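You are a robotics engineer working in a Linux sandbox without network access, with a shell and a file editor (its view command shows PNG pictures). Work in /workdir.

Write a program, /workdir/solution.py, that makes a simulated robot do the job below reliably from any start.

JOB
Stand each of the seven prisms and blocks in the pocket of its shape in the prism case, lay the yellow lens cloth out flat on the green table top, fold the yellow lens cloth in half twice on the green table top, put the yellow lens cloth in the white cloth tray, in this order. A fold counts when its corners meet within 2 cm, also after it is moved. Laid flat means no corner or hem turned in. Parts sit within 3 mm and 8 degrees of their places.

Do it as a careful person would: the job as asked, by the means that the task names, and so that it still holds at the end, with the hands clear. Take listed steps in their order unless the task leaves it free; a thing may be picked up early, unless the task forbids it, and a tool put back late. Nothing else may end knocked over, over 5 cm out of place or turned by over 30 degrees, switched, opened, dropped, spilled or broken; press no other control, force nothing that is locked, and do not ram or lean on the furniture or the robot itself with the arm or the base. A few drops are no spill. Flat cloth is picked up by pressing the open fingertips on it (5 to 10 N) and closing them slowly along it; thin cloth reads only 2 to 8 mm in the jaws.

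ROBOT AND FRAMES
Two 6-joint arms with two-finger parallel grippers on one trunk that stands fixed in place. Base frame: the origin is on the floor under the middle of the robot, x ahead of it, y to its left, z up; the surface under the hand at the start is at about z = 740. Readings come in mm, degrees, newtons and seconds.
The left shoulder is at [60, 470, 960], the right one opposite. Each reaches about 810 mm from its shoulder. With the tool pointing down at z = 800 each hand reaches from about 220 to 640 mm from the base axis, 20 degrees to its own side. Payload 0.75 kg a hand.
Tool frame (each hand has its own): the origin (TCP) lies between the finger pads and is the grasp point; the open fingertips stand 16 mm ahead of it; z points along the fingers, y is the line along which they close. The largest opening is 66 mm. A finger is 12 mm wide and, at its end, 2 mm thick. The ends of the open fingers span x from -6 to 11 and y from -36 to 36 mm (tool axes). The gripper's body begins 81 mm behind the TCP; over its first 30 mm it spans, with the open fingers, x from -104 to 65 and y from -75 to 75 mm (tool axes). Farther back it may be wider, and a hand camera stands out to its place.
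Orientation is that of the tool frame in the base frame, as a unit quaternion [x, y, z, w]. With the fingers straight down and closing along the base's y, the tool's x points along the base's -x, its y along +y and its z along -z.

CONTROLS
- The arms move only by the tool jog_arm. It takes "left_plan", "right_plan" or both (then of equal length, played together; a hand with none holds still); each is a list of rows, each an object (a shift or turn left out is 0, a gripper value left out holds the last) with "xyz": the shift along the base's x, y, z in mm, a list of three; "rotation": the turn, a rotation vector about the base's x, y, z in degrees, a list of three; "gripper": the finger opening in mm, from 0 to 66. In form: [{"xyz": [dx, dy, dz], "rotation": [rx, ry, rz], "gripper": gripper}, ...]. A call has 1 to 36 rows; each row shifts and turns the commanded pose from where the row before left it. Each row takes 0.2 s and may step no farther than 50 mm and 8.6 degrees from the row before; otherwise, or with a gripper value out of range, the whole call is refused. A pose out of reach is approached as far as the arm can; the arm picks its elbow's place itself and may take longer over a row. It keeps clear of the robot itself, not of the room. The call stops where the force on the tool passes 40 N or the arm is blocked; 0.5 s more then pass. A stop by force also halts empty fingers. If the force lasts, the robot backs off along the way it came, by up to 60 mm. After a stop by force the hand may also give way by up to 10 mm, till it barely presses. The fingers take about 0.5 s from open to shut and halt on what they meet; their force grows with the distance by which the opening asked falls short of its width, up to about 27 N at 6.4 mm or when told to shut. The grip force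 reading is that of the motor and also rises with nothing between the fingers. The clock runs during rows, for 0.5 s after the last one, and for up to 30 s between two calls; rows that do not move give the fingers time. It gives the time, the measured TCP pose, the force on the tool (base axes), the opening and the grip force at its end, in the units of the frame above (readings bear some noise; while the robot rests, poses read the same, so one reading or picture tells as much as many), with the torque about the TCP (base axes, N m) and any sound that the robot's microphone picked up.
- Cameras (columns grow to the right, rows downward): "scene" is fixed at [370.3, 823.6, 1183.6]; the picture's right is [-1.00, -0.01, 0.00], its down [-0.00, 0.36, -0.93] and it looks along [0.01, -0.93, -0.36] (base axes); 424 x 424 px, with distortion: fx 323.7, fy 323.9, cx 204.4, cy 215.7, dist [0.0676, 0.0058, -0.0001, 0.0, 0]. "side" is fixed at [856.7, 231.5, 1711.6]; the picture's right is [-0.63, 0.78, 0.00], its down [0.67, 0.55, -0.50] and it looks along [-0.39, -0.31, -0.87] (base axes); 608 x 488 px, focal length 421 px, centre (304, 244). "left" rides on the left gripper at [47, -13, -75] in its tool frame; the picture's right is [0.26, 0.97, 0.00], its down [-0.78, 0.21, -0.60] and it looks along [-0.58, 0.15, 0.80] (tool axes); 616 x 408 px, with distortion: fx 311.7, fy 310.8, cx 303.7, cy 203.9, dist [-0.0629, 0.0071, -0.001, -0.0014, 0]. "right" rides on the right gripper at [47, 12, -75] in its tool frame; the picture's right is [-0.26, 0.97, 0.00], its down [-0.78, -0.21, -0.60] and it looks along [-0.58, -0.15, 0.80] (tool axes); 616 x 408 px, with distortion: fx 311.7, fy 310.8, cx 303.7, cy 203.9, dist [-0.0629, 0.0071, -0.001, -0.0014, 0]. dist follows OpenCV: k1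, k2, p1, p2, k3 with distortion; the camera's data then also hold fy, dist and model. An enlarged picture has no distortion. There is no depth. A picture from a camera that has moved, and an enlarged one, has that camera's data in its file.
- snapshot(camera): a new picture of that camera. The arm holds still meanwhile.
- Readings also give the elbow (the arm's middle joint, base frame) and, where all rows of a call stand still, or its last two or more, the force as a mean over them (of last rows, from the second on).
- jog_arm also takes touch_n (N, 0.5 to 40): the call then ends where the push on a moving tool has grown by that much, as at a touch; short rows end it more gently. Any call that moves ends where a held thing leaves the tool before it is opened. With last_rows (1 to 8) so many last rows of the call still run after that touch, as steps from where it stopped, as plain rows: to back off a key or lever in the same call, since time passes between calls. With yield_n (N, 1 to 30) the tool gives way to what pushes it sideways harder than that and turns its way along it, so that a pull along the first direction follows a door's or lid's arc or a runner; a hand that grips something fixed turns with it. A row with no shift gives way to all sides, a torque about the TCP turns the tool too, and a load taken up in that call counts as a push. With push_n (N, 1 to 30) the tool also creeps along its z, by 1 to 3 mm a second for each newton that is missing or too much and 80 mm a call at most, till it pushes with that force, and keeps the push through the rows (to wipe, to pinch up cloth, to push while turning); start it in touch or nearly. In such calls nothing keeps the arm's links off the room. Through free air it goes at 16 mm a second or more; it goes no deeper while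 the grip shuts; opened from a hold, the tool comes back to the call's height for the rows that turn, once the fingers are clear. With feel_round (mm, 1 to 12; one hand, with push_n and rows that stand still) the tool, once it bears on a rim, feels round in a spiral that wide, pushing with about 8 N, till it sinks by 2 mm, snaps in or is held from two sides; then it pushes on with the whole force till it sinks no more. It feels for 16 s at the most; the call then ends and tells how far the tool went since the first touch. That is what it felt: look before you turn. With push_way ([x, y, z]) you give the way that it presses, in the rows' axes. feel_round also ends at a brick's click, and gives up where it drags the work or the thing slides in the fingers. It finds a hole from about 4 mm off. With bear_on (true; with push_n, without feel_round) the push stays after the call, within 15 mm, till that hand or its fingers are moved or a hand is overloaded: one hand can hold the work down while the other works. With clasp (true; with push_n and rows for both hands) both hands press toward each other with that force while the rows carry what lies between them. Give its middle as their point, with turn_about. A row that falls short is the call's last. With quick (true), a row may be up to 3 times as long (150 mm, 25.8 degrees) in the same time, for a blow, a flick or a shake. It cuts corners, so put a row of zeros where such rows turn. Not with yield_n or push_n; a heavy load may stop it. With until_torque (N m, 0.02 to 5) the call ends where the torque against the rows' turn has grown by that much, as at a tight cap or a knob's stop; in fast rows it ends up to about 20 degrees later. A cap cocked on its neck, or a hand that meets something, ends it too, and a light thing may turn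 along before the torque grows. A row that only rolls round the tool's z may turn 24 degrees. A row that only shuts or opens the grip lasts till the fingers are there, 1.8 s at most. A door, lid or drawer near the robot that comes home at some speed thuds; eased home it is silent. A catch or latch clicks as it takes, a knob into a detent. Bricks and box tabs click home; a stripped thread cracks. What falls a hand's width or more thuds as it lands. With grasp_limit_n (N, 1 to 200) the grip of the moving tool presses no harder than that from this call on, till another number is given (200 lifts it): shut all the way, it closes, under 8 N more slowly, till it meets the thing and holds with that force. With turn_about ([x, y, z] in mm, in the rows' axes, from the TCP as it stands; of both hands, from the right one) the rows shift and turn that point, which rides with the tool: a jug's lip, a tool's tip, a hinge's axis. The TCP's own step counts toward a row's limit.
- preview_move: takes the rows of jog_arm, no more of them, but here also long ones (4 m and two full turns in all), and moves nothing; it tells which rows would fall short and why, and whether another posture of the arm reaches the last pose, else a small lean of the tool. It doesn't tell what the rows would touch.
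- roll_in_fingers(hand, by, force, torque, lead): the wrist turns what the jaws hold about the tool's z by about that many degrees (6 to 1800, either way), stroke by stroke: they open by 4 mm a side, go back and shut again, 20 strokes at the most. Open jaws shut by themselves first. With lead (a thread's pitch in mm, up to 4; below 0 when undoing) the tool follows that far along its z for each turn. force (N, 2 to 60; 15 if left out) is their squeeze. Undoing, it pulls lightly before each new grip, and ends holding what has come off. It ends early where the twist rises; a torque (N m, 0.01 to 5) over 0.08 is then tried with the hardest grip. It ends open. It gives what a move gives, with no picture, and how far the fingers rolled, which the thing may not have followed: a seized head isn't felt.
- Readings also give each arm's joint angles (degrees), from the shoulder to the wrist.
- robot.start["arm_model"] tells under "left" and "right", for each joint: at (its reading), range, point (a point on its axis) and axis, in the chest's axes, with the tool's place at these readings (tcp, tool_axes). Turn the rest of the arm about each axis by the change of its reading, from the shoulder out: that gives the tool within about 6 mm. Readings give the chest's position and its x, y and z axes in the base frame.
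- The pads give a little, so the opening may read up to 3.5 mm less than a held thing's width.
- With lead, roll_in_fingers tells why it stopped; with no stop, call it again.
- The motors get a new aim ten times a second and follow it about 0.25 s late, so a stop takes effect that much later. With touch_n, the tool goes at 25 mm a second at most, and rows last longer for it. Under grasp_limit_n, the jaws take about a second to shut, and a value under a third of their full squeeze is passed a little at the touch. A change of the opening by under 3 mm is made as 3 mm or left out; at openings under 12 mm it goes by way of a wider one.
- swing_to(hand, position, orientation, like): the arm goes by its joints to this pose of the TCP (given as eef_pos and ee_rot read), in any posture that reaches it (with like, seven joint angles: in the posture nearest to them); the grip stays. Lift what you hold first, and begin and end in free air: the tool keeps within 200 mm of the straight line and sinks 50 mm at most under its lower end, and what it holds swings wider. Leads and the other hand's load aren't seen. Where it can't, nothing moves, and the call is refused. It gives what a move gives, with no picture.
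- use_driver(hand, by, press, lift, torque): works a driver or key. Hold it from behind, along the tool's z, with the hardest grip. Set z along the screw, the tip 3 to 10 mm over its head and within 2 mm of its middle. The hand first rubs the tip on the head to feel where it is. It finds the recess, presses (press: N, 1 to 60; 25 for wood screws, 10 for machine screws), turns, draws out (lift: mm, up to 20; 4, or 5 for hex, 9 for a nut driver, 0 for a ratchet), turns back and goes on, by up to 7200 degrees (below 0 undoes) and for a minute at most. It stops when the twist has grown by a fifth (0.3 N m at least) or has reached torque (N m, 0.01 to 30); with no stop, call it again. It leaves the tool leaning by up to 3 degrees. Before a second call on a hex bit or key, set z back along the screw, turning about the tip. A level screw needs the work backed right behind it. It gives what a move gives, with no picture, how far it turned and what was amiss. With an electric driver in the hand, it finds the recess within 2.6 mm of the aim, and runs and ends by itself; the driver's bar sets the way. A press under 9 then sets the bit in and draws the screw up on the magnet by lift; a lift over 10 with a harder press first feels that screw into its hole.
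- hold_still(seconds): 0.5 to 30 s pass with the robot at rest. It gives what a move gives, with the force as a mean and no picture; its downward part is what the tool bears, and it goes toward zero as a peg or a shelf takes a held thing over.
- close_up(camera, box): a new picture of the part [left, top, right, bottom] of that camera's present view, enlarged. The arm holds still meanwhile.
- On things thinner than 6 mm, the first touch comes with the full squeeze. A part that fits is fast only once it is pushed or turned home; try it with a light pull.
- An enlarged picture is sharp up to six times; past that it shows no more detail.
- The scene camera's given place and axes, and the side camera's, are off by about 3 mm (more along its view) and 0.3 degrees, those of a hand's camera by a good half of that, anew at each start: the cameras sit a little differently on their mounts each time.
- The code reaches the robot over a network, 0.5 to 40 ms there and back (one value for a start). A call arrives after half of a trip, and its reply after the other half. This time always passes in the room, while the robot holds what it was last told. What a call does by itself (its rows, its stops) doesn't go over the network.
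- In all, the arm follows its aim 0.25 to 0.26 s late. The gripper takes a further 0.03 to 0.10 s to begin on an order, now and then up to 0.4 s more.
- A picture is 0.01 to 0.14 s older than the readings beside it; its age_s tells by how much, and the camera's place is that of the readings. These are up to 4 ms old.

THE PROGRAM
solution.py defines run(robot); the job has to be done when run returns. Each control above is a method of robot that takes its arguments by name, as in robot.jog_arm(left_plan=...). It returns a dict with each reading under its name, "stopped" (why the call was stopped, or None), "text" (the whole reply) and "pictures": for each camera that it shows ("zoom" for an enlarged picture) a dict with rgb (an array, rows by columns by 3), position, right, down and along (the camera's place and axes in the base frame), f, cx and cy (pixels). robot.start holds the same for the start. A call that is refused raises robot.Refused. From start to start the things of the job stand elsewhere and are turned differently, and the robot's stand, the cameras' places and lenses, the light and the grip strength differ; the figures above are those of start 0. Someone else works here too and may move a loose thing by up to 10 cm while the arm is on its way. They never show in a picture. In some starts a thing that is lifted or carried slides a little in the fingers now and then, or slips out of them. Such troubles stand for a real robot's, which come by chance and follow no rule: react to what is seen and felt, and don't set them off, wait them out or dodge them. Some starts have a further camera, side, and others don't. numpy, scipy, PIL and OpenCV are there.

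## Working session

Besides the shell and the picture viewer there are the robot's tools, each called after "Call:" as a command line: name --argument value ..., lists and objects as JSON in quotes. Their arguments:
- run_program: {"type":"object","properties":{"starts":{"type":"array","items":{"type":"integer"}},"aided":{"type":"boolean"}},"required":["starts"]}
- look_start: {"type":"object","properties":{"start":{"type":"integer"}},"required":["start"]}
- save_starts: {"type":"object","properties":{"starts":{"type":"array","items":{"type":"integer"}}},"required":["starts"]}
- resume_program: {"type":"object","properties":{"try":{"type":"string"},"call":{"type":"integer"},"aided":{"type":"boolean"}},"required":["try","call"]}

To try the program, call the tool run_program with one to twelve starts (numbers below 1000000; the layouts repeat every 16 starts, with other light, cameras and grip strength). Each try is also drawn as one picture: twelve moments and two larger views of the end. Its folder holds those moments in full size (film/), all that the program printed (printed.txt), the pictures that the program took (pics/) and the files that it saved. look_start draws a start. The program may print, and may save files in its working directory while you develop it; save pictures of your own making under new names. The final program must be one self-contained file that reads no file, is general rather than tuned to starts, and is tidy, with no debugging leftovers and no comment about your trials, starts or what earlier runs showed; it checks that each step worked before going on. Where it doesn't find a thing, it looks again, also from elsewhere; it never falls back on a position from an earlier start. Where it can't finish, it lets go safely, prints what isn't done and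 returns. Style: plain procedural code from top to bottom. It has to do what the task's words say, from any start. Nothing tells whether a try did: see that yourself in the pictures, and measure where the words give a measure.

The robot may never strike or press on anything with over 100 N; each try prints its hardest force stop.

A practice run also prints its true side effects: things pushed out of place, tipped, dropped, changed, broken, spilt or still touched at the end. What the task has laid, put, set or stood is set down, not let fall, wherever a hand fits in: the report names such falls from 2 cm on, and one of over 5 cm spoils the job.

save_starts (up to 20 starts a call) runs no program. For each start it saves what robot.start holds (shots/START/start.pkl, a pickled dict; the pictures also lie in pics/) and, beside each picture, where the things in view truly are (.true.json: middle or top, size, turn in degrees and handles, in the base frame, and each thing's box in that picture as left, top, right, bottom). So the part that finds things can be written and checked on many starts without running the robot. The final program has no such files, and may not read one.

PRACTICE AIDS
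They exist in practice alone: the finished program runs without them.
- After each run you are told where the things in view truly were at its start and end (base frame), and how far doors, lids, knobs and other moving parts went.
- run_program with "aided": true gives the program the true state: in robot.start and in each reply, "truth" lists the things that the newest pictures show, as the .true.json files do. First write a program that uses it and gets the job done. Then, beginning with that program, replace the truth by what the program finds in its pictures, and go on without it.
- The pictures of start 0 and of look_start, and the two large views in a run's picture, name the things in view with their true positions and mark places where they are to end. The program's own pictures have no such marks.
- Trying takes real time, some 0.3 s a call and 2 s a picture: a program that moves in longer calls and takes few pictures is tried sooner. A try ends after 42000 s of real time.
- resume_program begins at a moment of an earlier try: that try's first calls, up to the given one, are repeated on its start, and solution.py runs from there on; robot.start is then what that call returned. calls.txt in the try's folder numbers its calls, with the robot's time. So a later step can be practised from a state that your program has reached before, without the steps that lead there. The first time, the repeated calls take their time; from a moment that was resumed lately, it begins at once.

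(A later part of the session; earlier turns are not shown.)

```bash
cd /workdir && cat src/80_fold.py src/87_folds.py
```

```text
# ---------------------------------------------------------------- handling the cloth

TIP = np.array([0.0, 0.0, 16.0])
ACROSS = {"left": -1.0, "right": 1.0}
# A pinch has one fingertip on the cloth and ploughs a corner or hem up to it with the other. Its tries for one
# ply and for two: the opening, how far inside the cloth its middle lies, and how much lower the outer fingertip is.
CLOTH_PINCHES = {1: [(32.0, 9.0, 1.0), (36.0, 14.0, 1.0), (32.0, 23.0, 0.0)],
                 2: [(40.0, 13.0, 1.8), (42.0, 14.0, 2.4), (46.0, 17.0, 1.2)]}
TOP_PINCH = 2


def tip(hand):
    return apply(tool(hand), TIP)


def tip_pose(point, yaw, lean):
    """The pose that puts the lower part of the fingertips on a point."""
    R = pointing(yaw, lean)
    return point + UP * 6.0 * abs(R[2, 0]) + np.clip(lean / 6.0, -4.0, 4.0) * bearing(yaw) - R @ TIP, R


def effort(hand, pose):
    """Joints for a pose and how awkward they are; (None, inf) out of reach."""
    q = posture_for(hand, pose)
    if q is None:
        return None, np.inf
    beyond = np.array([q[1] - 60.0, 48.0 - q[2], abs(q[3]), 40.0 - q[4], abs(q[5]) - 100.0]).clip(0)
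    return q, beyond @ [2.0, 1.5, 0.1, 1.0, 0.3]


def arm_points(hand, q):
    """Points on a hand's body and its forearm."""
    pose, (_, elbow, wrist) = tool_at(hand, q), chain(hand, q)
    forearm = [box_corners(point, [25.0] * 3) for point in np.linspace(wrist, elbow, 6)]
    return np.concatenate([apply(pose, BODY_CORNERS), apply(pose, BODY[:, 0]), [apply(pose, TIP)], *forearm])


def apart(ways):
    """How much room both hands leave each other in these stances."""
    for hand, way in ways.items():
        if "points" not in way:
            way["points"] = arm_points(hand, way["q"])
    return min(clearance(ways[a]["pose"], ways[a]["gape"], ways[b]["points"]) for a, b in (HANDS, HANDS[::-1]))


def apart_at(joints):
    return apart({hand: {"q": q, "pose": tool_at(hand, q), "gape": 66.0} for hand, q in joints.items()})


def things():
    """Points on the tray's rim, on the case and on the prisms."""
    rim = along_outline(SQUARE * TRAY_SIDE, 6.0, 0.0)[0]
    return np.concatenate([apply(world["tray"], rim + z * UP) for z in (8.0, TRAY_HEIGHT - 3.0)] + [obstacles(None)])


def stances(hand, options, gape=0.0):
    """From (point, yaw, lean, cost), the ways in which a hand can have its fingertips there; the best first."""
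    ways, points = [], things()
    for point, yaw, lean, cost in options:
        pose = tip_pose(point, yaw, lean)
        q, awkward = effort(hand, pose)
        if q is not None:
            room = clearance(pose, gape, points[np.abs(points - pose[0]).max(axis=1) < 170.0])
            cost += awkward + 0.25 * abs(lean - 15.0) + 3.0 * max(0.0, 14.0 - room)
            if room > 4.0:
                ways.append({"cost": cost, "point": point, "yaw": yaw, "lean": lean, "gape": gape, "pose": pose, "q": q})
    return sorted(ways, key=lambda way: way["cost"])


def joint_stances(options):
    """Choices from each hand's stances that keep the hands apart; the best first."""
    choices = itertools.product(*(ways[:36] for ways in options.values()))
    for choice in sorted(choices, key=lambda ways: sum(way["cost"] for way in ways)):
        if len(choice) == 1 or apart(dict(zip(options, choice))) > 30.0:
            yield dict(zip(options, choice))


def closing_way(corner, yaw):
    """The heading from the outer finger to the inner one."""
    return corner["inward"] + wrap(yaw + 90.0 - corner["inward"], 180.0)


def pinch_point(corner, depth):
    return lifted(corner["at"], TABLE_Z) + depth * bearing(corner["inward"])


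def hover_joints(hand, way):
    """Joints that hold a hand over its stance, so that its camera has the spot in plain view; None out of reach."""
    for back, rise in ((35.0, 70.0), (15.0, 55.0), (0.0, 40.0)):
        point = way["point"] + rise * UP - (back + 0.85 * rise * np.tan(np.radians(way["lean"]))) * bearing(way["yaw"])
        q = joints_for(hand, tip_pose(point, way["yaw"], way["lean"]), way["q"], 0.5)
        if q is not None:
            return q
    return None


def pinch_stances(hand, corner, penalty=lambda yaw: 0.0):
    """Stances for pinching a corner or a spot of a hem; `penalty` weighs the hand's heading."""
    (gape, depth, drop), found = CLOTH_PINCHES[corner.get("plies", 1)][0], []
    options = [(pinch_point(corner, depth), yaw, lean, 0.1 * abs(off) + penalty(yaw))
               for off, side, lean in itertools.product(range(-45, 46, 15), (-90, 90), (-30, -15, 0, 15, 30, 40, 47))
               for yaw in [wrap(corner["inward"] + off + side)]]
    for way in stances(hand, options, gape)[:45]:
        way.update(corner=corner, hover=hover_joints(hand, way))
        way["cost"] += effort(hand, pinch_pose(way, -6.0, drop))[1] - effort(hand, way["pose"])[1]
        found += [way] * bool(way["hover"] is not None and way["cost"] < np.inf)
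    return sorted(found, key=lambda way: way["cost"])


def has_cloth(hand):
    return 0.8 < opening(hand) < 14.0


def sharpened(corner, view):
    """A corner as a close view shows it, but no farther off, as a raised one seems to be; None if it is not there."""
    cloth, green, seen = chart([view], region_of(rectangle(frame_of(corner), 110.0, 110.0)))
    outline, inward = outline_of(cloth) if cloth.any() else np.zeros((0, 2)), bearing(corner["inward"])[:2]
    outline = outline[(np.linalg.norm(outline - corner["at"], axis=1) < 28.0) & (map_at(depth_in(seen), outline) > 3.0)]
    if len(outline) < 8:
        return corner if "plies" in corner and not map_at(green, [corner["at"] + 25.0 * inward])[0] else None
    away = np.linalg.norm(outline - corner["at"], axis=1)
    found = outline[(outline @ inward + 0.2 * away if corner["angle"] < 140.0 else away).argmin()]
    sight = unit(corner["at"] - view["pose"][0][:2])
    return dict(corner, at=found - max(0.0, (found - corner["at"]) @ sight - 3.0) * sight)


def inspect(chosen):
    """Take the hands over their stances, and give the corners as seen from there; None if one is not found."""
    swing_all({hand: way["hover"] for hand, way in chosen.items()}, TABLE_Z + 65.0)
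    corners = {hand: sharpened(way["corner"], look(hand)) for hand, way in chosen.items()}
    return None if None in corners.values() else corners


def roll_for(way, drop, gape):
    """The turn that makes the outer fingertip lower than the inner one by `drop`."""
    return np.degrees(drop / np.maximum(gape, 14.0))[..., None] * bearing(closing_way(way["corner"], way["yaw"]) - 90.0)


def pinch_pose(way, height, drop):
    """A stance's pose at a height, rolled so that the outer fingertip is the lower one."""
    position, R = tip_pose(way["point"] + height * UP, way["yaw"], way["lean"])
    rolled = to_matrix(roll_for(way, drop, way["gape"])) @ R
    return position + (R - rolled) @ TIP + way["gape"] / 2 * abs(rolled[2, 1]) * UP, rolled


def rub(rows, force, **options):
    """Play each hand's rows while it presses down."""
    plans = {hand + "_plan": [{}, {}] + own + [{}] for hand, own in rows.items()}
    take_readings(world["robot"].jog_arm(push_n=force, push_way=[0, 0, -1], **plans, **options))


def press_and_close(chosen):
    """Press the open fingertips on the cloth's corners and close them slowly."""
    def poses(height):
        return {hand: pinch_pose(way, height, way["drop"]) for hand, way in chosen.items()}

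    high = {hand: shifted(pose, -0.5 * chosen[hand]["lean"] * bearing(chosen[hand]["yaw"])) for hand, pose in poses(42.0).items()}
    move({hand: [high[hand], pose] for hand, pose in poses(13.0).items()}, 15.0, {hand: way["gape"] for hand, way in chosen.items()})
    settle(poses(8.0), 1.5, 2)
    if max(gap(tool(hand), pose)[0] for hand, pose in poses(8.0).items()) > 15.0:
        return
    move({hand: [pose] for hand, pose in poses(-2.0).items()}, 4.0)
    for hand, way in chosen.items():
        way["touch"] = lifted(tip(hand), TABLE_Z) + opening(hand) / 2 * bearing(closing_way(way["corner"], way["yaw"]))
    for _ in range(5):
        plans, rows = {}, int(max(opening(hand) for hand in chosen) / 4.0) + 1
        for hand, way in chosen.items():
            left = opening(hand) * (opening(hand) > 6.0)
            step = left / rows / 2 * bearing(closing_way(way["corner"], way["yaw"]))
            gapes = np.linspace(left, 0.0, rows + 1)
            plans[hand + "_plan"] = [{"gripper": left}] + [
                {"gripper": float(gape), "xyz": step.tolist(), "rotation": roll.tolist()}
                for gape, roll in zip(gapes[1:], np.diff(roll_for(way, way["drop"], gapes), axis=0))] + [{}, {}]
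        reply = take_readings(world["robot"].jog_arm(push_n=7.0, push_way=[0, 0, -1], **plans))
        if not reply["stopped"] and all(opening(hand) < 6.0 or reply[hand + "_gripper_force"] > 12.0 for hand in chosen):
            break
    if any(opening(hand) > 3.5 and world["readings"][hand + "_gripper_force"] < 12.0 for hand in chosen):
        log("EARLY", opening("left"), opening("right"))
        set_grips({hand: 0.0 for hand in chosen}, 3)


def release(hands, gape=24.0):
    """Open the fingers a little and lift them off the cloth."""
    set_grips({hand: gape for hand in hands}, 3)
    move({hand: [shifted(tool(hand), 25.0 * UP - 25.0 * tool(hand)[1][:, 2])] for hand in hands}, 10.0)


def pinch(chosen, first=0):
    """Pinch up the cloth at these stances, in another way where a hand misses. Tells whether all hands have got it."""
    empty = dict(chosen)
    for attempt in range(3):
        corners = inspect(empty)
        if corners is None:
            break
        for hand, way in empty.items():
            gape, depth, drop = CLOTH_PINCHES[way["corner"].get("plies", 1)][(first + attempt) % 3]
            way.update(corner=corners[hand], point=pinch_point(corners[hand], depth), gape=gape, depth=depth, drop=drop)
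            world[hand]["stance"] = way
        press_and_close(empty)
        empty = {hand: way for hand, way in empty.items() if not has_cloth(hand) or opening(hand) < 1.25}
        if not empty:
            return True
        release(empty)
    if len(empty) < len(chosen):
        release([hand for hand in chosen if hand not in empty])
    return False


def plan_way(ways, yaws, start):
    """Poses that lead the fingertips through points, near the headings wished for, with the hands leaning as their
    reach needs. Gives them and the last stances, or None."""
    poses, last = {hand: [] for hand in ways}, start
    for k in range(len(next(iter(ways.values())))):
        choices = {}
        for hand, way in ways.items():
            yaw, lean, most = last[hand]["yaw"], last[hand]["lean"], min(47.0 + 0.4 * (way[k][2] - TABLE_Z), 85.0)
            found = stances(hand, [
                (way[k], yaw + spin, min(lean + tilt, most), 0.15 * (abs(spin) + abs(tilt)) + 0.4 * abs(wrap(yaw + spin - yaws[hand][k])))
                for spin in (-80, -50, -30, -15, -5, 0, 5, 15, 30, 50, 80) for tilt in (-40, -25, -10, 0, 10, 25, 40)
                if -36.0 < lean + tilt <= most + 10.0])
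            choices[hand] = [stance for stance in found if abs(stance["q"][5] - last[hand]["q"][5]) < 170.0]
        last = next(joint_stances(choices), None)
        if last is None:
            return None
        for hand, way in last.items():
            poses[hand].append(way["pose"])
    return poses, last


def lead(ways, yaws, speed=25.0):
    """Lead the fingertips through points. Tells whether they got through, still holding the cloth."""
    plan = plan_way(ways, yaws, {hand: world[hand]["stance"] for hand in ways})
    if plan is None or not all(has_cloth(hand) for hand in ways):
        return False
    for hand in ways:
        world[hand]["stance"] = plan[1][hand]
    return move(plan[0], speed) and all(has_cloth(hand) for hand in ways)


def bar():
    """Middle, heading from right to left, and length of the line between the fingertips of both hands."""
    line = tip("left") - tip("right")
    return (tip("left") + tip("right")) / 2, heading(line), np.linalg.norm(line)


def lead_bar(steps, speed=25.0):
    """Lead the line between the fingertips through steps like those of bar(); the hands turn with it."""
    ways = {hand: [middle + side * length * bearing(angle) for middle, angle, length in steps]
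            for hand, side in zip(HANDS, (0.5, -0.5))}
    return lead(ways, {hand: [angle + world[hand]["to bar"] for _, angle, _ in steps] for hand in HANDS}, speed)


def stretch(middle, angle, length, most):
    """Draw the hands apart till the cloth holds them back. Gives the length at which it is just taut."""
    while length < most and lead_bar([(middle, angle, length + 9.0)], 10.0):
        length += 9.0
        taut = bar()[2]
        if taut < length - 6.0:
            lead_bar([(middle, angle, 2 * taut - length - 6.0)], 10.0)
            return taut - 6.0
    return length


def turn_to_front(hand, corner, angle):
    """By how much a hand turns that holds a corner, on a bar with this heading, till that corner is a far one. A cloth
    that lies beyond the bar gets turned over on the way."""
    slant = ACROSS[hand] * wrap(corner["inward"] - angle + 90.0)
    return wrap(90.0 - angle) - ACROSS[hand] * min(2.0 * slant, 90.0) * (0.0 < slant < 90.0)


def lay_down(end):
    """Lift the cloth by both hands, draw it taut, let it hang before the table's edge and trail it over that edge to a
    point. Tells whether it went well."""
    middle, angle, length = bar()
    for hand in HANDS:
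        way, outward = world[hand]["stance"], heading(end - [0.0, ACROSS[hand] * length / 2, 0.0] - world[hand]["shoulder"])
        off = wrap(way["yaw"] - outward) + turn_to_front(hand, way["corner"], angle)
        world[hand]["to bar"] = outward + np.clip(off, -60.0, 60.0) - 90.0
    top = end + [-215.0, 0.0, 340.0]
    rise = [(lifted(middle + t * (top - middle), TABLE_Z + z * (top[2] - TABLE_Z)), angle + t * wrap(90.0 - angle),
             length - 6.0) for t, z in ((0.0, 0.15), (0.05, 0.4), (0.2, 0.7), (0.45, 0.9), (0.7, 1.0), (1.0, 1.0))]
    if not lead_bar(rise):
        return False
    length = stretch(top, 90.0, length - 6.0, 340.0)
    for near, dip in ((187.0, 90.0), (200.0, 90.0), (215.0, 0.0), (245.0, 0.0), (290.0, 0.0))[2 if world["edge"] < 210.0 else 0:]:
        way = [(near + 35.0, 335.0), (near, 305.0), (near + 2.0, 300.0 - dip), (near + 85.0, 250.0 - dip),
               (end[0] - 170.0, 160.0 - 0.7 * dip), (end[0] - 70.0, 50.0), (end[0] - 22.0, 17.0), (end[0], 7.0)]
        log("  near", near)
        if lead_bar([(np.array([x, end[1], TABLE_Z + z]), 90.0, length) for x, z in way]):
            return True
    return False


def draping(end, out, room=np.inf):
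    """The fingertips' way down that trails a hanging cloth onto the table, to lie from `end` along `out`.

    It begins no farther from `end` than `room` times the hanging length.
    """
    steps = [(1.34, 1.2), (1.22, 1.03), (0.97, 0.88), (0.6, 0.55), (0.25, 0.2), (0.08, 0.04), (0.0, 0.0)]
    return [np.maximum(end + 360.0 * min(x, room) * out + (360.0 * z + 7.0) * UP, [205.0, -np.inf, 0.0]) for x, z in steps]


def trail(hand, way, yaw):
    """Lift the cloth by one hand till it hangs free, and trail it down this way. Tells whether it went well."""
    first = tip(hand)
    rise = [lifted(first + t * (way[0] - first), max(first[2], TABLE_Z + z * (way[0][2] - TABLE_Z)))
            for t, z in ((0.0, 0.13), (0.0, 0.4), (0.1, 0.65), (0.3, 0.9), (0.7, 1.0))]
    return lead({hand: rise + way}, {hand: [yaw] * len(rise + way)})


def trail_across(hand, place):
    """Trail the cloth along a free strip of the table that both hands reach. Gives its direction, or None."""
    blocked, lanes, shoulder = cKDTree(things()[things()[:, 0] > 200.0, :2]), [], world[hand]["shoulder"]
    for angle, x, y in itertools.product(range(0, 360, 15), (-30, 0, 30, 60), range(-90, 91, 30)):
        out = bearing(angle)
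        lane = place[0] + [x, y, 0.0] + np.outer(np.linspace(-190.0, 190.0, 17), out)
        cost = (130.0 - blocked.query(lane[:, :2])[0].min()).clip(0) + 4.0 * (265.0 - lane[:, 0].min()).clip(0)
        reach = np.linalg.norm([(lane[0] - shoulder)[:2], (draping(lane[0], out)[0] - shoulder)[:2]], axis=1)
        cost += 1.5 * (reach - [680.0, 720.0]).clip(0).sum() + 0.3 * abs(lane[8, 1]) + 0.3 * abs(abs(out[1]) * 100.0 - 70.0)
        lanes.append((cost, lane[0], out))
    lanes.sort(key=lambda lane: lane[0])
    for (_, end, out), room in itertools.product(lanes[:12:4] + lanes[20:200:30], (1.34, 1.15, 0.95)):
        if has_cloth(hand) and trail(hand, draping(end, out, room), heading(end - shoulder)):
            return out
    return None


def put_down(place):
    """Set down whatever the hands still hold, and let go of it."""
    holding = [hand for hand in HANDS if has_cloth(hand)]
    if holding and tip(holding[-1])[2] > TABLE_Z + 30.0:
        hand = max(holding, key=opening)
        other, holding = HANDS[hand == "left"], [hand]
        release([other], 66.0)
        swing(other, rest(other))
        if trail_across(hand, place) is None and has_cloth(hand):
            outward = heading(place[0] - world[hand]["shoulder"])
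            low = stances(hand, [(place[0] + 20.0 * UP - back * bearing(outward), outward, lean, back)
                                 for lean in (0, 15, 30, 45) for back in (0.0, 60.0, 120.0)])
            if low:
                swing(hand, low[0]["q"], TABLE_Z + 200.0, 25.0)
    if holding:
        release(holding)


def push_tray(travel):
    """Slide the tray to the right or to the left, with the open right fingers at the middle of its side."""
    middle, way = world["tray"][0], world["tray"][1][:, 1] * np.sign(travel[1])
    first, last = (lifted(point - TRAY_SIDE / 2 * way, TABLE_Z + 8.0) for point in (middle - 28.0 * way, middle + travel - 3.0 * way))
    points = (first + 60.0 * UP, first, first + 17.0 * way, last, last - 15.0 * way + 60.0 * UP)
    for lean, side in itertools.product((0, 15, -15, 30), (0, 180)):
        poses = [tip_pose(point, heading(way) + side, lean) for point in points]
        joints = [posture_for("right", pose) for pose in poses]
        if all(q is not None for q in joints) and np.ptp(joints, axis=0).max() < 75.0:
            return swing("right", joints[0], grip=60.0) and all(move({"right": [pose]}, 12.0) for pose in poses[1:])
    return False


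# ---------------------------------------------------------------- folding the cloth

# The way of a corner that is folded over: its advance and its height, as shares of the whole distance.
ARCH = [(0.03, 0.09), (0.14, 0.2), (0.32, 0.31), (0.52, 0.35), (0.7, 0.31), (0.83, 0.215), (0.915, 0.135), (0.97, 0.07),
        (1.01, 0.0)]
# How far beside its target a corner of one ply or two is set. This shares out what the outer layer loses on its
# way round the second crease.
ALLOWANCE = {1: (2.0, 4.0, 0.0), 2: (2.0, -2.0, 0.0)}


def see_quadrangle():
    """The cloth's outline and its quadrangle, seen from above; two times None if there is none."""
    outline = see_cloth()
    return outline, None if outline is None else quadrangle(outline, 0.0)


def measures(quad, outline, depth, length):
    """Tells whether the cloth is a rectangle of about this depth, ahead of the robot, and this length."""
    excess = sides_of(quad) - [depth, length, depth, length]
    stray = shape_of(outline, [{"at": corner} for corner in quad])[1]
    log("MEASURES", sides_of(quad).round(), round(stray))
    return excess.min() > -22.0 and excess.max() < 18.0 and stray < 14.0 + 0.03 * length


def convey(ways, speed=14.0):
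    """Lead hands that hold the cloth through poses, going on where a wrinkle gives in the jaws. Tells whether they
    got through with it."""
    for _ in range(3):
        through = move(ways, speed)
        if through or not all(map(has_cloth, ways)):
            break
        ways = {hand: way[-1:] for hand, way in ways.items()}
    return through and all(map(has_cloth, ways))


def bite_of(way):
    """Where the fingertips hold the cloth, in the frame of the pinched corner."""
    return apply(inverse(frame_of(way["corner"])), way.get("touch", pinch_point(way["corner"], 25.0)))


def arch(way):
    """Poses that carry a pinched corner over and set it on its target. On the way the hand tilts outward and changes
    its lean."""
    corner, target, (tilt, lean), bite = way["corner"], way["target"], way["turn"], bite_of(way)
    off = closing_way(corner, way["yaw"]) - corner["inward"]
    first, last = apply(frame_of(corner), bite), apply(frame_of(target), bite * [1, -1, 1]) + ALLOWANCE[corner["plies"]]
    spin, poses = wrap(target["inward"] - corner["inward"] + 180.0) - 2 * off, []
    for t, (x, z) in zip(np.linspace(0.0, 1.0, len(ARCH)), ARCH):
        R = turn(2, t * spin) @ way["pose"][1] @ turn(1, t * (way["lean"] - lean))
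        R = to_matrix(t * t * tilt * bearing(target["inward"] - off - 90.0)) @ R
        poses.append((first + x * (last - first) + (z * np.linalg.norm(last - first) + 8.0 + 6.0 * abs(R[2, 0])) * UP - R @ TIP, R))
    return poses


def corner_stances(hand, corner, facing):
    """Stances for pinching a corner along its bisector, at best with the camera looking toward the heading `facing`."""
    return pinch_stances(hand, corner, lambda yaw: 0.5 * abs(closing_way(corner, yaw) - corner["inward"])
                         + 25.0 * (abs(wrap(yaw - facing)) > 90.0))


def landing(hand, way):
    """A stance on a corner, with the best way for the hand to set that corner on its target; None if there is none."""
    turns, points = itertools.product((30, 15, 0), (0, 15, 30, 40, 47)), things()
    for cost, tilt, lean in sorted((0.2 * abs(lean - way["lean"]) - 0.3 * tilt, tilt, lean) for tilt, lean in turns):
        poses = arch(dict(way, turn=(tilt, lean)))
        if apply(poses[-1], BODY_CORNERS)[:, 2].min() > TABLE_Z + 14.0 and clearance(poses[-1], 24.0, points) > 8.0:
            away = shifted(poses[-1], 20.0 * UP - 18.0 * bearing(way["target"]["inward"]))
            track = straight_track(hand, poses + [away], way["q"], 1)
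            if track is not None:
                return dict(way, cost=way["cost"] + cost + min(effort(hand, poses[-1])[1], 60.0), turn=(tilt, lean),
                            end={"q": track[-2], "pose": poses[-1], "gape": 24.0})
    return None


def folding_stances(near, far):
    """Stances of both hands on the near corners from which they can set them on the far ones; None if there are none."""
    options = {}
    for hand in HANDS:
        ways = (landing(hand, dict(way, target=far[hand]))
                for way in corner_stances(hand, near[hand], 90.0 * ACROSS[hand])[:12])
        options[hand] = sorted(filter(None, ways), key=lambda way: way["cost"])
    return next((ways for ways in joint_stances(options) if apart({hand: way["end"] for hand, way in ways.items()}) > 15.0), None)


def leave_corners(corners):
    """Open the fingers on corners that have been set down, and lift them off outward, clear of the layers below."""
    move({hand: [shifted(tool(hand), 8.0 * abs(tool(hand)[1][2, 1]) * UP)] for hand in corners}, 2.0)
    set_grips({hand: 16.0 for hand in corners}, 3)
    ways = {}
    for hand, corner in corners.items():
        pose, out = tool(hand), -bearing(corner["inward"])
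        options = [[shifted(pose, shift) for shift in (6.0 * UP + 0.6 * far * out, 20.0 * UP + far * out, 40.0 * UP + far * out - 15.0 * pose[1][:, 2])]
                   for far in (18.0, 9.0, 0.0, -9.0)]
        ways[hand] = next((way for way in options if straight_track(hand, way) is not None), options[-1])
    move(ways, 6.0)


def left_lying(hand, way):
    """Raise a pinched corner and look under it. Gives the corner of a layer that has stayed on the table, or None."""
    aside = 28.0 * bearing(way["corner"]["inward"]) - (4.0 + 0.7 * way["lean"]) * bearing(way["yaw"])
    convey({hand: [shifted(tool(hand), 48.0 * UP + aside)]}, 10.0)
    probe("under", [hand])
    return find_tip(hand, way["corner"], 38.0)


def take_all_layers(chosen, attempt):
    """Pinch the cloth at these stances. Where the right hand misses a layer, it lays what it has got on that layer's
    corner, and the hands let go. Tells whether they hold all layers."""
    if not pinch(chosen, attempt):
        return False
    pose, corner = tool("right"), chosen["right"]["corner"]
    lying = left_lying("right", chosen["right"])
    log("  lying", lying and apply(inverse(frame_of(corner)), lifted(lying["at"], TABLE_Z)).round())
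    rel("under", {"right": corner})
    if lying is None:
        return True
    convey({"right": [shifted(pose, lifted(lying["at"] - corner["at"], z)) for z in (20.0, 7.0)]}, 8.0)
    release(chosen)
    tread({"right": lying})
    return False


def take_aim(hand, way):
    """The way of a held corner, with its target where the hand's camera shows it."""
    seen = find_tip(hand, way["target"], 40.0, 3.0 * way["corner"]["plies"] - 1.0)
    log("  aim", hand, seen and (seen["at"] - way["target"]["at"]).round(), seen and seen["plain"])
    return seen and seen["plain"] and landing(hand, dict(way, target=seen)) or way


def fold_over(corners, plies, attempt):
    """Lay the cloth's near corners on its far ones. Tells whether the hands got through."""
    near = {hand: dict(corner, plies=plies) for hand, corner in zip(HANDS, corners[1:3])}
    chosen = folding_stances(near, dict(zip(HANDS, corners[0::3])))
    log(" fold", chosen and {h[0]: (round(w["yaw"]), w["lean"], w["turn"], round(w["cost"])) for h, w in chosen.items()})
    if chosen is None or not (pinch(chosen) if plies == 1 else take_all_layers(chosen, attempt)):
        return False
    if not convey({hand: arch(way)[:6] for hand, way in chosen.items()}):
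        return False
    chosen = {hand: take_aim(hand, way) for hand, way in chosen.items()}
    if not convey({hand: arch(way)[6:] for hand, way in chosen.items()}, 10.0):
        return False
    settle({hand: arch(way)[-1] for hand, way in chosen.items()}, 1.5, 2)
    far = {hand: way["target"] for hand, way in chosen.items()}
    leave_corners(far)
    rel("let go", far)
    if plies == 2:
        smooth(far["right"])
    world["cloth"] = lifted(np.mean([corner["at"] for corner in far.values()], axis=0) - [CLOTH_SIDE / 4, 0.0], TABLE_Z)
    return True


def corner_spreads(corner):
    """How far apart the layers' tips lie at a corner of the folded cloth, as the right hand's camera shows them from
    low down and from higher up."""
    step_aside(["left"])
    spreads, middle = [], pinch_point(corner, 18.0) + 5.0 * UP
    handy = np.sign(wrap(heading(middle - world["right"]["shoulder"]) - corner["inward"]))
    for side, distance in ((40.0, 120.0), (5.0, 45.0)):
        options = [(middle + 35.0 * UP - back * bearing(sight), sight + 10.0, lean, 2.0 * abs(off) + abs(back + 1.5 * lean - distance))
                   for back, off, lean in itertools.product((110, 90, 72, 56), (0, -12, 12, 24, 36), (-15, 0, 15, 30))
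                   for sight in [corner["inward"] + handy * (side + off)]]
        ways = [way for way in stances("right", options, 66.0) if way["pose"][0][0] > 205.0]
        if ways and swing("right", ways[0]["q"], TABLE_Z + 45.0, grip=66.0):
            view = look("right", box_corners(middle, [36, 36, 5]))
            tips = np.cross(layer_tips(view, corner), unit(middle - view["pose"][0]))
            spreads.append(pdist(tips).max(initial=0.0))
            probe("spread", (side, corner, len(tips), spreads[-1:]))
    return spreads or [0.0]


def towing_turns(points, out):
    """By how much a packet has turned at each point of the way along which its corner, pointing along `out`, is towed."""
    tail, headings = points[0] - 90.0 * bearing(out), []
    for point in points:
        headings.append(heading(point - tail))
        tail = point - 90.0 * bearing(headings[-1])
    return np.unwrap(wrap(np.array(headings) - out), period=360.0)


def stow(quad, attempt):
    """Pinch the packet at its closed corner, where all layers are joined, and tow it over the rim into the tray. The
    farther it has to turn, the more its tail lags, so the sooner it is set down. Tells whether the hand got through."""
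    corner = dict(corner_of(quad, quad, 1), plies=2)
    round_turn = pinch_point(corner, 33.0) + [[0, 0, 12], [-40, 0, 14], [-80, -30, 14], [-105, -80, 14], [-112, -140, 14]]
    over_rim = apply(world["tray"], [[-75, 185, 14], [-75, 155, 48], [-75, 100, 54], [-68, 22, 50], [-45, -38, 44],
                                     [0, -60, 36], [44, -61, 26], [44, -61, 10]])
    ahead = world["tray"][1][:, 0]
    points = np.concatenate([round_turn, over_rim - (4.0 + 0.45 * heading(ahead)) * ahead])
    turns = towing_turns(points, corner["inward"] + 180.0)
    ways = pinch_stances("right", corner, lambda yaw: 0.5 * abs(wrap(yaw + 110.0)))
    ways = sorted((way for way in ways if way["q"][5] > 0.0), key=lambda way: way["cost"] + 0.4 * abs(way["lean"]))
    step_aside(["left"])
    log(" stow", ways and (round(ways[0]["yaw"]), ways[0]["lean"], round(ways[0]["cost"])), turns.round())
    if not ways or not pinch({"right": ways[0]}, attempt):
        return False
    yaws = ways[0]["yaw"] + 0.96 * turns
    world["cloth"] = world["tray"][0]
    for part in (slice(0, 2), slice(2, 6), slice(6, 9), slice(9, 12), slice(12, None)):
        if not lead({"right": points[part]}, {"right": yaws[part]}, 12.0):
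            return False
        probe("down", [])
        result("tow")
    release(["right"])
    probe("let go", ["right"])
    return True
```

```bash
cd /workdir && cat src/20_move.py src/82_stroke.py
```

```text
# ---------------------------------------------------------------- moving the arms

# A joint rests short of its command: its weight sags it, and friction holds it anywhere in a band.
# An arm's "slack" tells where in that band each joint is, from -1 to 1.
SAG = np.array([0.0, 0.17, 0.125, 0.5, 0.6, 0.0])
BAND = np.array([0.15, 0.50, 0.48, 0.12, 0.20, 0.15])
BAND_PER_LOAD = np.array([0.0, 0.09, 0.0, 0.0, 0.0, 0.0])


def friction_band(hand, q):
    return BAND + BAND_PER_LOAD * np.abs(gravity_load(hand, q))


def command_for(hand, q, slack):
    return q - SAG * gravity_load(hand, q) + slack * friction_band(hand, q)


def take_readings(reply, commands=None):
    """Note a reply; `commands` holds the last joint command of each hand that was moved."""
    world["readings"] = reply
    for hand in HANDS:
        arm = world[hand]
        q = read_joints(hand, reply)
        if commands and hand in commands:
            command = q if reply["stopped"] else commands[hand]
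            slack = (command - command_for(hand, q, 0.0)) / friction_band(hand, q)
            arm["slack"] = np.clip(slack, -1.0, 1.0)
        arm["q"] = q
    return reply


def rows_along(hand, path):
    """The rows that lead the joints through `path`, and the last joint command."""
    arm = world[hand]
    q, slack = arm["q"], arm["slack"]
    command = command_for(hand, q, slack)
    pose, rows = chain(hand, command)[0], []
    for target in path:
        moving = np.abs(target - q) > 0.03
        slack, q = np.where(moving, np.sign(target - q), slack), np.where(moving, target, q)
        command = command_for(hand, target, slack)
        ahead = chain(hand, command)[0]
        rows.append({"xyz": ahead[0] - pose[0], "rotation": to_rotvec(ahead[1] @ pose[1].T)})
        pose = ahead
    return rows, command


def within_row_limits(rows):
    """Carry what exceeds a row's limits over to the next row."""
    shift, twist, result = np.zeros(3), np.eye(3), []
    for row in rows:
        shift, twist = shift + row["xyz"], to_matrix(row["rotation"]) @ twist
        step = shift * min(1.0, 49.0 / (np.linalg.norm(shift) + 1e-9))
        rotvec = to_rotvec(twist)
        rotvec *= min(1.0, 8.5 / (np.linalg.norm(rotvec) + 1e-9))
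        shift, twist = shift - step, twist @ to_matrix(-rotvec)
        result.append(dict(row, xyz=step.tolist(), rotation=rotvec.tolist()))
    return result


def follow(paths, grips=None, **options):
    """Lead one or both hands through joint paths of equal length; `grips` gives openings row by row."""
    count = len(next(iter(paths.values())))
    for first in range(0, count, 36):
        plans, commands = {}, {}
        for hand, path in paths.items():
            rows, commands[hand] = rows_along(hand, path[first:first + 36])
            for row, grip in zip(rows, (grips or {}).get(hand, [])[first:first + 36]):
                row["gripper"] = float(np.clip(grip, 0.0, 66.0))
            plans[hand + "_plan"] = within_row_limits(rows)
        reply = take_readings(world["robot"].jog_arm(**plans, **options), commands)
        if reply["stopped"]:
            return False
    return True


def pace(tracks, speed):
    """Rows for dense joint tracks of equal length: at most `speed` mm a row, easing in and out."""
    effort = 0.0
    for hand, track in tracks.items():
        poses = [chain(hand, q)[0] for q in track]
        steps = np.array([gap(a, b) for a, b in zip(poses, poses[1:])])
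        swing = np.abs(np.diff(track, axis=0)).max(axis=1)
        effort = np.maximum(effort, np.max([steps[:, 0] / speed, steps[:, 1] / 7.0, swing / 12.0], axis=0))
    marks = np.r_[0.0, np.cumsum(effort + 1e-9)]
    count = int(np.ceil(marks[-1])) + (2 if marks[-1] > 1.0 else 1 if marks[-1] > 0.3 else 0)
    weights = np.minimum(np.minimum(np.arange(1, count + 1) / 2.0, np.arange(count, 0, -1) / 2.5), 1.0)
    at = np.cumsum(weights) / weights.sum() * marks[-1]
    return {hand: np.array([np.interp(at, marks, joint) for joint in np.array(track).T]).T
            for hand, track in tracks.items()}


def straight_track(hand, poses, q=None, steps=8):
    """Joints along straight lines through `poses`, from q on; None where the arm cannot follow them."""
    track = [world[hand]["q"] if q is None else q]
    for goal in poses:
        origin = tool_at(hand, track[-1])
        for t in np.arange(1, steps + 1) / steps:
            ahead = joints_for(hand, blend(origin, goal, t), track[-1], margin=0.5)
            if ahead is None or np.abs(ahead - track[-1]).max() > 60.0:
                return None
            track.append(ahead)
    return np.array(track)


def move(goals, speed=30.0, grips=None, **options):
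    """Move hands in straight lines through their lists of poses. Tells whether they got through."""
    tracks = {hand: straight_track(hand, poses) for hand, poses in goals.items()}
    if any(track is None for track in tracks.values()):
        return False
    return follow(pace(tracks, speed), {hand: [grip] for hand, grip in (grips or {}).items()}, **options)


def settle(goals, tolerance=1.0, tries=3):
    """Bring hands to their poses, correcting until they are within `tolerance`."""
    for _ in range(tries):
        off = {hand: [pose] for hand, pose in goals.items()
               if np.max(np.array(gap(tool(hand), pose)) / [1.0, 0.6]) > tolerance}
        if not off or not move(off, speed=15.0):
            break
    return all(gap(tool(hand), pose)[0] < 3.0 * tolerance for hand, pose in goals.items())


def set_grips(grips, rows=1, **options):
    """Open or shut fingers, evenly over some rows, with the arms at rest."""
    plans = {hand + "_plan": [{"gripper": float(np.clip(g, 0.0, 66.0))}
                              for g in np.linspace(opening(hand), grip, rows + 1)[1:]]
             for hand, grip in grips.items()}
    return take_readings(world["robot"].jog_arm(**plans, **options))


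# A finger's sections in the tool frame: z, least and greatest x, and its inner and outer y from the pad.
FINGER = np.array([[-75.0, -25, 23, 5, 28], [-51, -36, 27, 4, 28], [-34, -29, 13, 3, 24], [16, -7, 5.5, 0, 2.5]])
# The rest of the hand as boxes (middle and half size): rail, camera, housing and wrist.
BODY = np.array([[[0, 0, -95], [33, 77, 16]], [[42, 0, -89], [23, 25, 11]],
                 [[-75, 0, -118], [40, 27, 22]], [[0, 0, -175], [42, 45, 65]]], float)


def box_corners(centre, half):
    return np.asarray(centre, float) + np.array(list(itertools.product((-1, 1), repeat=3))) * half


def finger_corners(section, gape, side):
    z, x_low, x_high, y_in, y_out = section
    return np.array([[x, side * (gape / 2 + y), z] for x in (x_low, x_high) for y in (y_in, y_out)])


BODY_CORNERS = np.concatenate([box_corners(*box) for box in BODY])


def lowest_point(pose, gape=66.0, load=()):
    """Height of the lowest point of the hand and of the points `load` (tool frame) that it carries."""
    fingers = [finger_corners(section, gape, side) for section in FINGER for side in (-1, 1)]
    return apply(pose, np.concatenate([BODY_CORNERS, *fingers, np.reshape(load, (-1, 3))]))[:, 2].min()


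def clearance(pose, gape, points):
    """Distance from the hand, with the space between its fingers, to the nearest of some points."""
    local = apply(inverse(pose), np.reshape(points, (-1, 3)))
    x, y, z = local.T
    x_low, x_high, _, y_out = (np.interp(z, FINGER[:, 0], column) for column in FINGER[:, 1:].T)
    beyond = [np.c_[np.maximum(x_low - x, x - x_high), np.abs(y) - gape / 2 - y_out, np.abs(z + 30.0) - 46.0]]
    beyond += [np.abs(local - middle) - half for middle, half in BODY]
    return min(np.linalg.norm(part.clip(0), axis=1).min(initial=np.inf) for part in beyond)


def swing_track(hand, goal, floor, load):
    """Joints from here to the joints `goal`, arched to keep the hand above `floor`; a load is kept at that height."""
    track = np.linspace(world[hand]["q"], goal, 25)
    ends = [lowest_point(tool_at(hand, q), load=load) for q in track[[0, -1]]]
    for k, way in enumerate(track[1:-1], 1):
        least = min(floor, ends[0] + 25.0 * k, ends[1] + 25.0 * (24 - k))
        most = max(floor, ends[0] - 10.0 * k, ends[1] - 10.0 * (24 - k)) if len(load) else np.inf
        for _ in range(6):
            pose = tool_at(hand, way)
            height = lowest_point(pose, load=load)
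            lack = np.clip(height, least, most) - height
            if abs(lack) < 1.0:
                break
            way[1] -= np.degrees(lack / max(np.linalg.norm((pose[0] - world[hand]["shoulder"])[:2]), 250.0))
    return track


def swing(hand, goal, floor=TABLE_Z + 70.0, speed=45.0, grip=None, load=()):
    """Take a hand through free air to the joints `goal`. Tells whether it arrived."""
    for _ in range(2):
        follow(pace({hand: swing_track(hand, goal, floor, load)}, speed), None if grip is None else {hand: [grip]})
        if gap(tool(hand), tool_at(hand, goal))[0] < 15.0 and np.abs(world[hand]["q"] - goal).max() < 25.0:
            return True
    return False


# ---------------------------------------------------------------- sliding and smoothing the cloth

# One step of two fingertips that walk along the cloth, row by row: the hand's tilt, its advance and its opening.
FINGER_STEP = [(8, 0.0, 14), (8, 0.0, 14), (8, 4.5, 23), (8, 4.5, 23), (0, 4.5, 23), (0, 4.5, 23),
               (-8, 4.5, 23), (-8, 4.5, 23), (-8, 9.0, 14), (-8, 9.0, 14), (0, 9.0, 14)]


def lift_off(hands):
    move({hand: [shifted(tool(hand), 40.0 * UP)] for hand in hands}, 10.0)
    if any(map(has_cloth, hands)):
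        set_grips({hand: 30.0 for hand in hands})


def rows_through(poses):
    return [{"xyz": (b[0] - a[0]).round(3).tolist(), "rotation": to_rotvec(b[1] @ a[1].T).round(3).tolist()}
            for a, b in zip(poses, poses[1:])]


def rocked(pose, rotvec):
    """A pose turned about its fingertips."""
    R = to_matrix(rotvec) @ pose[1]
    return pose[0] + (pose[1] - R) @ TIP, R


def come_down(chosen):
    """Bring the hands over their stances and set them down gently."""
    def poses(height):
        return {hand: shifted(way["pose"], height * UP) for hand, way in chosen.items()}

    over = {hand: posture_for(hand, pose, 0.0) for hand, pose in poses(45.0).items()}
    swing_all({hand: q for hand, q in over.items() if q is not None}, TABLE_Z + 45.0, max(way["gape"] for way in chosen.values()))
    settle(poses(10.0), 1.5, 2)
    move({hand: [pose] for hand, pose in poses(0.0).items()}, 4.0)


def riding_stances(hand, frames, yaws, gape):
    """Stances on the origin of the first of some frames, from which a hand can go along with it to the others."""
    ways = stances(hand, [(frames[0][0] + 2.0 * UP, yaw, lean, 2.0 * k)
                          for k, yaw in enumerate(yaws) for lean in (-30, -15, 0, 15, 30, 40, 47)], gape)
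    points = things()
    for way in ways:
        way["own"] = compose(inverse(frames[0]), way["pose"])
        for pose in [shifted(way["pose"], 45.0 * UP)] + [shifted(compose(frame, way["own"]), -4.0 * UP) for frame in frames[1:]]:
            way["cost"] += effort(hand, pose)[1] if clearance(pose, gape, points) > 5.0 else np.inf
    return sorted((way for way in ways if way["cost"] < np.inf), key=lambda way: way["cost"])


def slide(first, last, spots, spread=3.0):
    """Slide the cloth from one pose to another, with the fingertips of the left and the right hand on two spots of it,
    each drawing it outward by `spread`. Tells whether they reach that far."""
    count = min(int(np.max(np.divide([*gap(first, last), spread], (8.0, 3.5, 3.0)))) + 1, 33)
    spots, frames, options = np.c_[spots, [0.0, 0.0]], {}, {}
    for hand, spot in zip(HANDS, spots):
        taut = spread * unit(spot - spots.mean(axis=0))
        frames[hand] = [compose(blend(first, last, t), (spot + t * taut, np.eye(3))) for t in np.linspace(0.0, 1.0, count + 1)]
        stages = [frames[hand][k] for k in (0, count // 2, count)]
        outward = heading(first[1] @ stages[1][1].T @ (stages[1][0] - world[hand]["shoulder"]))
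        options[hand] = riding_stances(hand, stages, outward + 20.0 * np.array([0, -1, 1, -2, 2, -3, 3, -4, 4]), 50.0)
    chosen = next(joint_stances(options), None)
    if chosen is None:
        log("NO SLIDE", first[0], last[0], spots[0], {h: len(w) for h, w in options.items()})
        return False
    come_down(chosen)
    rub({hand: rows_through([compose(frame, way["own"]) for frame in frames[hand]]) for hand, way in chosen.items()}, 2.0)
    probe("slid", [])
    world["cloth"] = last[0]
    lift_off(HANDS)
    return True


def draw(first, last):
    """Draw the open cloth from one pose to another by its leading part, as pushing would wrinkle it."""
    lead = np.clip(4.0 * (last[0] - first[0]) @ first[1][:, 0], max(-65.0, 235.0 - last[0][0]), 85.0)
    return any(slide(first, last, [(share * lead, 105.0), (share * lead, -105.0)]) for share in (1.0, 0.7, 0.3))


def swivel(first, angle, radius=120.0):
    """Turn the open cloth on its place, in two stages."""
    place, spot = world["place"], radius * bearing(90.0 - angle / 4)[:2]
    return all(slide(pose, (place[0], turn(2, 0.53 * angle)), [spot, -spot], 6.0) for pose in (first, place))


def tauten(quad):
    """Draw the open cloth's sides apart where it is narrowest, which levels a ridge between them."""
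    pose, (_, near, _, far) = pose_of(quad), sides_of(quad)
    ahead, spread = np.clip(5.0 * (near - far), -70.0, 85.0), (CLOTH_SIDE - min(near, far)) / 2 + 5.0
    return any(slide(pose, pose, [(x, 100.0), (x, -100.0)], spread) for x in (ahead, ahead / 2, 0.0))


def scrape(first):
    """Let the cloth's near hem hang over the table's edge and draw it back, which unrolls what is tucked under there."""
    place = world["place"]
    over = np.array([world["edge"] + CLOTH_SIDE / 2 - 58.0, place[0][1], TABLE_Z]), place[1]
    return draw(first, over) and draw(shifted(over, [8.0, 0.0, 0.0]), shifted(place, [15.0, 0.0, 0.0]))


def outward_stances(hand, corner, depth):
    """Stances at a depth within a corner from which a hand's fingertips can work outward over it; the best first."""
    stages, ways = [(np.array([x, 0.0, 0.0]), turn(1, tilt)) for x, tilt in ((depth, 0), (depth, 8), (depth, -8), (14, 8), (14, -8))], []
    for off in (0.0, -12.0, 12.0, -24.0, 24.0, -36.0, 36.0):
        frame = frame_of(dict(corner, inward=corner["inward"] + off))
        ways += [dict(way, axes=frame[1].T, cost=way["cost"] + abs(off)) for way in riding_stances(
            hand, [compose(frame, stage) for stage in stages], corner["inward"] + off + np.array([-90.0, 90.0]), 14.0)]
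    return sorted(ways, key=lambda way: way["cost"])


def smoothing_stances(corners, depth):
    """Outward stances for as many of the hands as get to their corners."""
    options = {hand: outward_stances(hand, corner, depth) for hand, corner in corners.items()}
    chosen = next((ways for hands in [corners] + [[hand] for hand in corners]
                   for ways in joint_stances({hand: options[hand] for hand in hands})), {})
    log("  smooth", {h: (round(w["yaw"]), w["lean"]) for h, w in chosen.items()})
    step_aside(hand for hand in HANDS if hand not in chosen)
    return chosen


def sweep(corners, height=2.0):
    """Unroll pinched corners: one fingertip of a hand bears on the cloth, and the other sweeps outward just above it."""
    chosen = corners and smoothing_stances(corners, 61.0)
    if not chosen:
        return
    come_down(chosen)
    gapes, rows = np.r_[14.0, 14.0, np.linspace(14.0, 64.0, 13)], {}
    for hand, way in chosen.items():
        inward, axis, _ = way["axes"]
        tilts = np.minimum(np.degrees(height / gapes), 8.0)
        poses = [shifted(rocked(way["pose"], tilt * axis), (7.0 - gape / 2) * inward) for tilt, gape in zip(tilts, gapes)]
        rows[hand] = [dict(row, gripper=float(gape)) for row, gape in zip(rows_through([way["pose"]] + poses), gapes)]
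    rub(rows, 4.0)
    lift_off(chosen)


def skim(corners):
    """Sweep corners so lightly that their tips stay off the table. A later pinch gets under such a tip; a flat one it
    would crimp."""
    sweep(corners, 8.0)


def tread(corners):
    """Press corners flat: the fingertips of a hand walk outward over each, one stepping on while the other bears."""
    chosen = corners and smoothing_stances(corners, 56.0)
    if not chosen:
        return
    come_down(chosen)
    rows = {}
    for hand, way in chosen.items():
        inward, axis, _ = way["axes"]
        rows[hand] = rows_through([way["pose"]] + [shifted(rocked(way["pose"], tilt * axis), -out * inward) for tilt, out, _ in FINGER_STEP])
        for k in (2, 8):
            rows[hand][k]["gripper"] = FINGER_STEP[k][2]
    for _ in range(2):
        rub({hand: 3 * own for hand, own in rows.items()}, 3.0)
    lift_off(chosen)


def smooth(corner, strokes=(sweep, tread)):
    """Work on a corner of several layers with the right hand, taking aim before each stroke."""
    for stroke in strokes:
        for way in smoothing_stances({"right": corner}, 56.0).values():
            over = hover_joints("right", dict(way, point=pinch_point(corner, 15.0)))
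            if over is not None and swing_all({"right": over}, TABLE_Z + 45.0):
                corner = find_tip("right", corner, 35.0) or corner
            rel("before " + stroke.__name__, {"right": corner})
            stroke({"right": corner})
    rel("smoothed", {"right": corner})


def open_corners(outline, short=36.0):
    """The corners of a cloth that lies open, though maybe not flat, counter-clockwise from the far left; else None."""
    if outline is None:
        return None
    quad = quadrangle(outline, 0.0)
    if area_of(outline) < 0.87 * CLOTH_SIDE ** 2 or np.abs(sides_of(quad) - 283.0).max() > 32.0:
        return None
    corners = [corner_of(outline, quad, k) for k in range(4)]
    log("OPEN", [(round(c["short"]), round(c["blunt"])) for c in corners], sides_of(quad).round())
    return corners if all(-12.0 < corner["short"] < short for corner in corners) else None


def is_blunt(corner, slack=0.0):
    return max(corner["blunt"] + 0.5 * corner["short"], corner["short"]) > 15.0 + slack


def doubtful_hems(blunt, short):
    """For the left, near, right and far hem: whether one of its corners is blunt or a side next to it is short."""
    return blunt | np.roll(blunt, -1) | np.roll(short, 1) | np.roll(short, -1)


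def dress(corners):
    """Unroll corners of the open cloth and press them flat, but for sharp ones by which it was held."""
    spared = {hand: corner for hand, corner in corners.items() if corner["held"] and not is_blunt(corner)}
    skim(spared)
    sweep({hand: corner for hand, corner in corners.items() if is_blunt(corner)})
    tread({hand: corner for hand, corner in corners.items() if hand not in spared})


def flatten(corners, slack):
    """Rid the open cloth of ridges and of turned-in corners and hems. Tells whether it lies flat then.

    All corners are dressed; each hem that is still in doubt is turned toward the robot, where its corners show best,
    and drawn over the table's edge. The cloth is left with a corner by which it was held at the far right, where the
    second fold will pinch it.
    """
    scraped, sharp, held = np.zeros(4, bool), np.zeros(4, bool), np.array([True, False, False, True])
    rough, taut = [(0, 3), (1, 2)], False
    for _ in range(18):
        quad = np.array([corner["at"] for corner in corners])
        blunt = np.array([is_blunt(corner, slack + 3.0) for corner in corners])
        sharp[1:3], short = ~blunt[1:3], sides_of(quad) < CLOTH_SIDE - 13.0 - slack
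        doubtful = doubtful_hems(blunt & ~sharp, short)
        due = doubtful & ~scraped
        log("FLATTEN", doubtful * 1, scraped * 1, held * 1, rough)
        if rough:
            dress({hand: dict(corners[k], held=held[k])
                   for hand, k in zip(HANDS, rough.pop()) if corners[k]["short"] < 18.0 or scraped[1]})
        elif short[1::2].any() and not taut:
            tauten(quad)
            taut = True
        elif not due.any() and (held[3] or doubtful.any()):
            return not doubtful.any()
        elif due[1]:
            scraped[1], rough = True, [(1, 2)]
            if not scrape(pose_of(quad)):
                return False
        else:
            way, taut = 1 if (due[0] and not due[2] if due.any() else held[2]) else -1, False
            scraped, sharp, held = np.roll([scraped, sharp, held], way, axis=1)
            if not swivel(pose_of(quad), 90.0 * way):
                return False
        corners = open_corners(see_cloth())
        if corners is None:
            break
    return False
```

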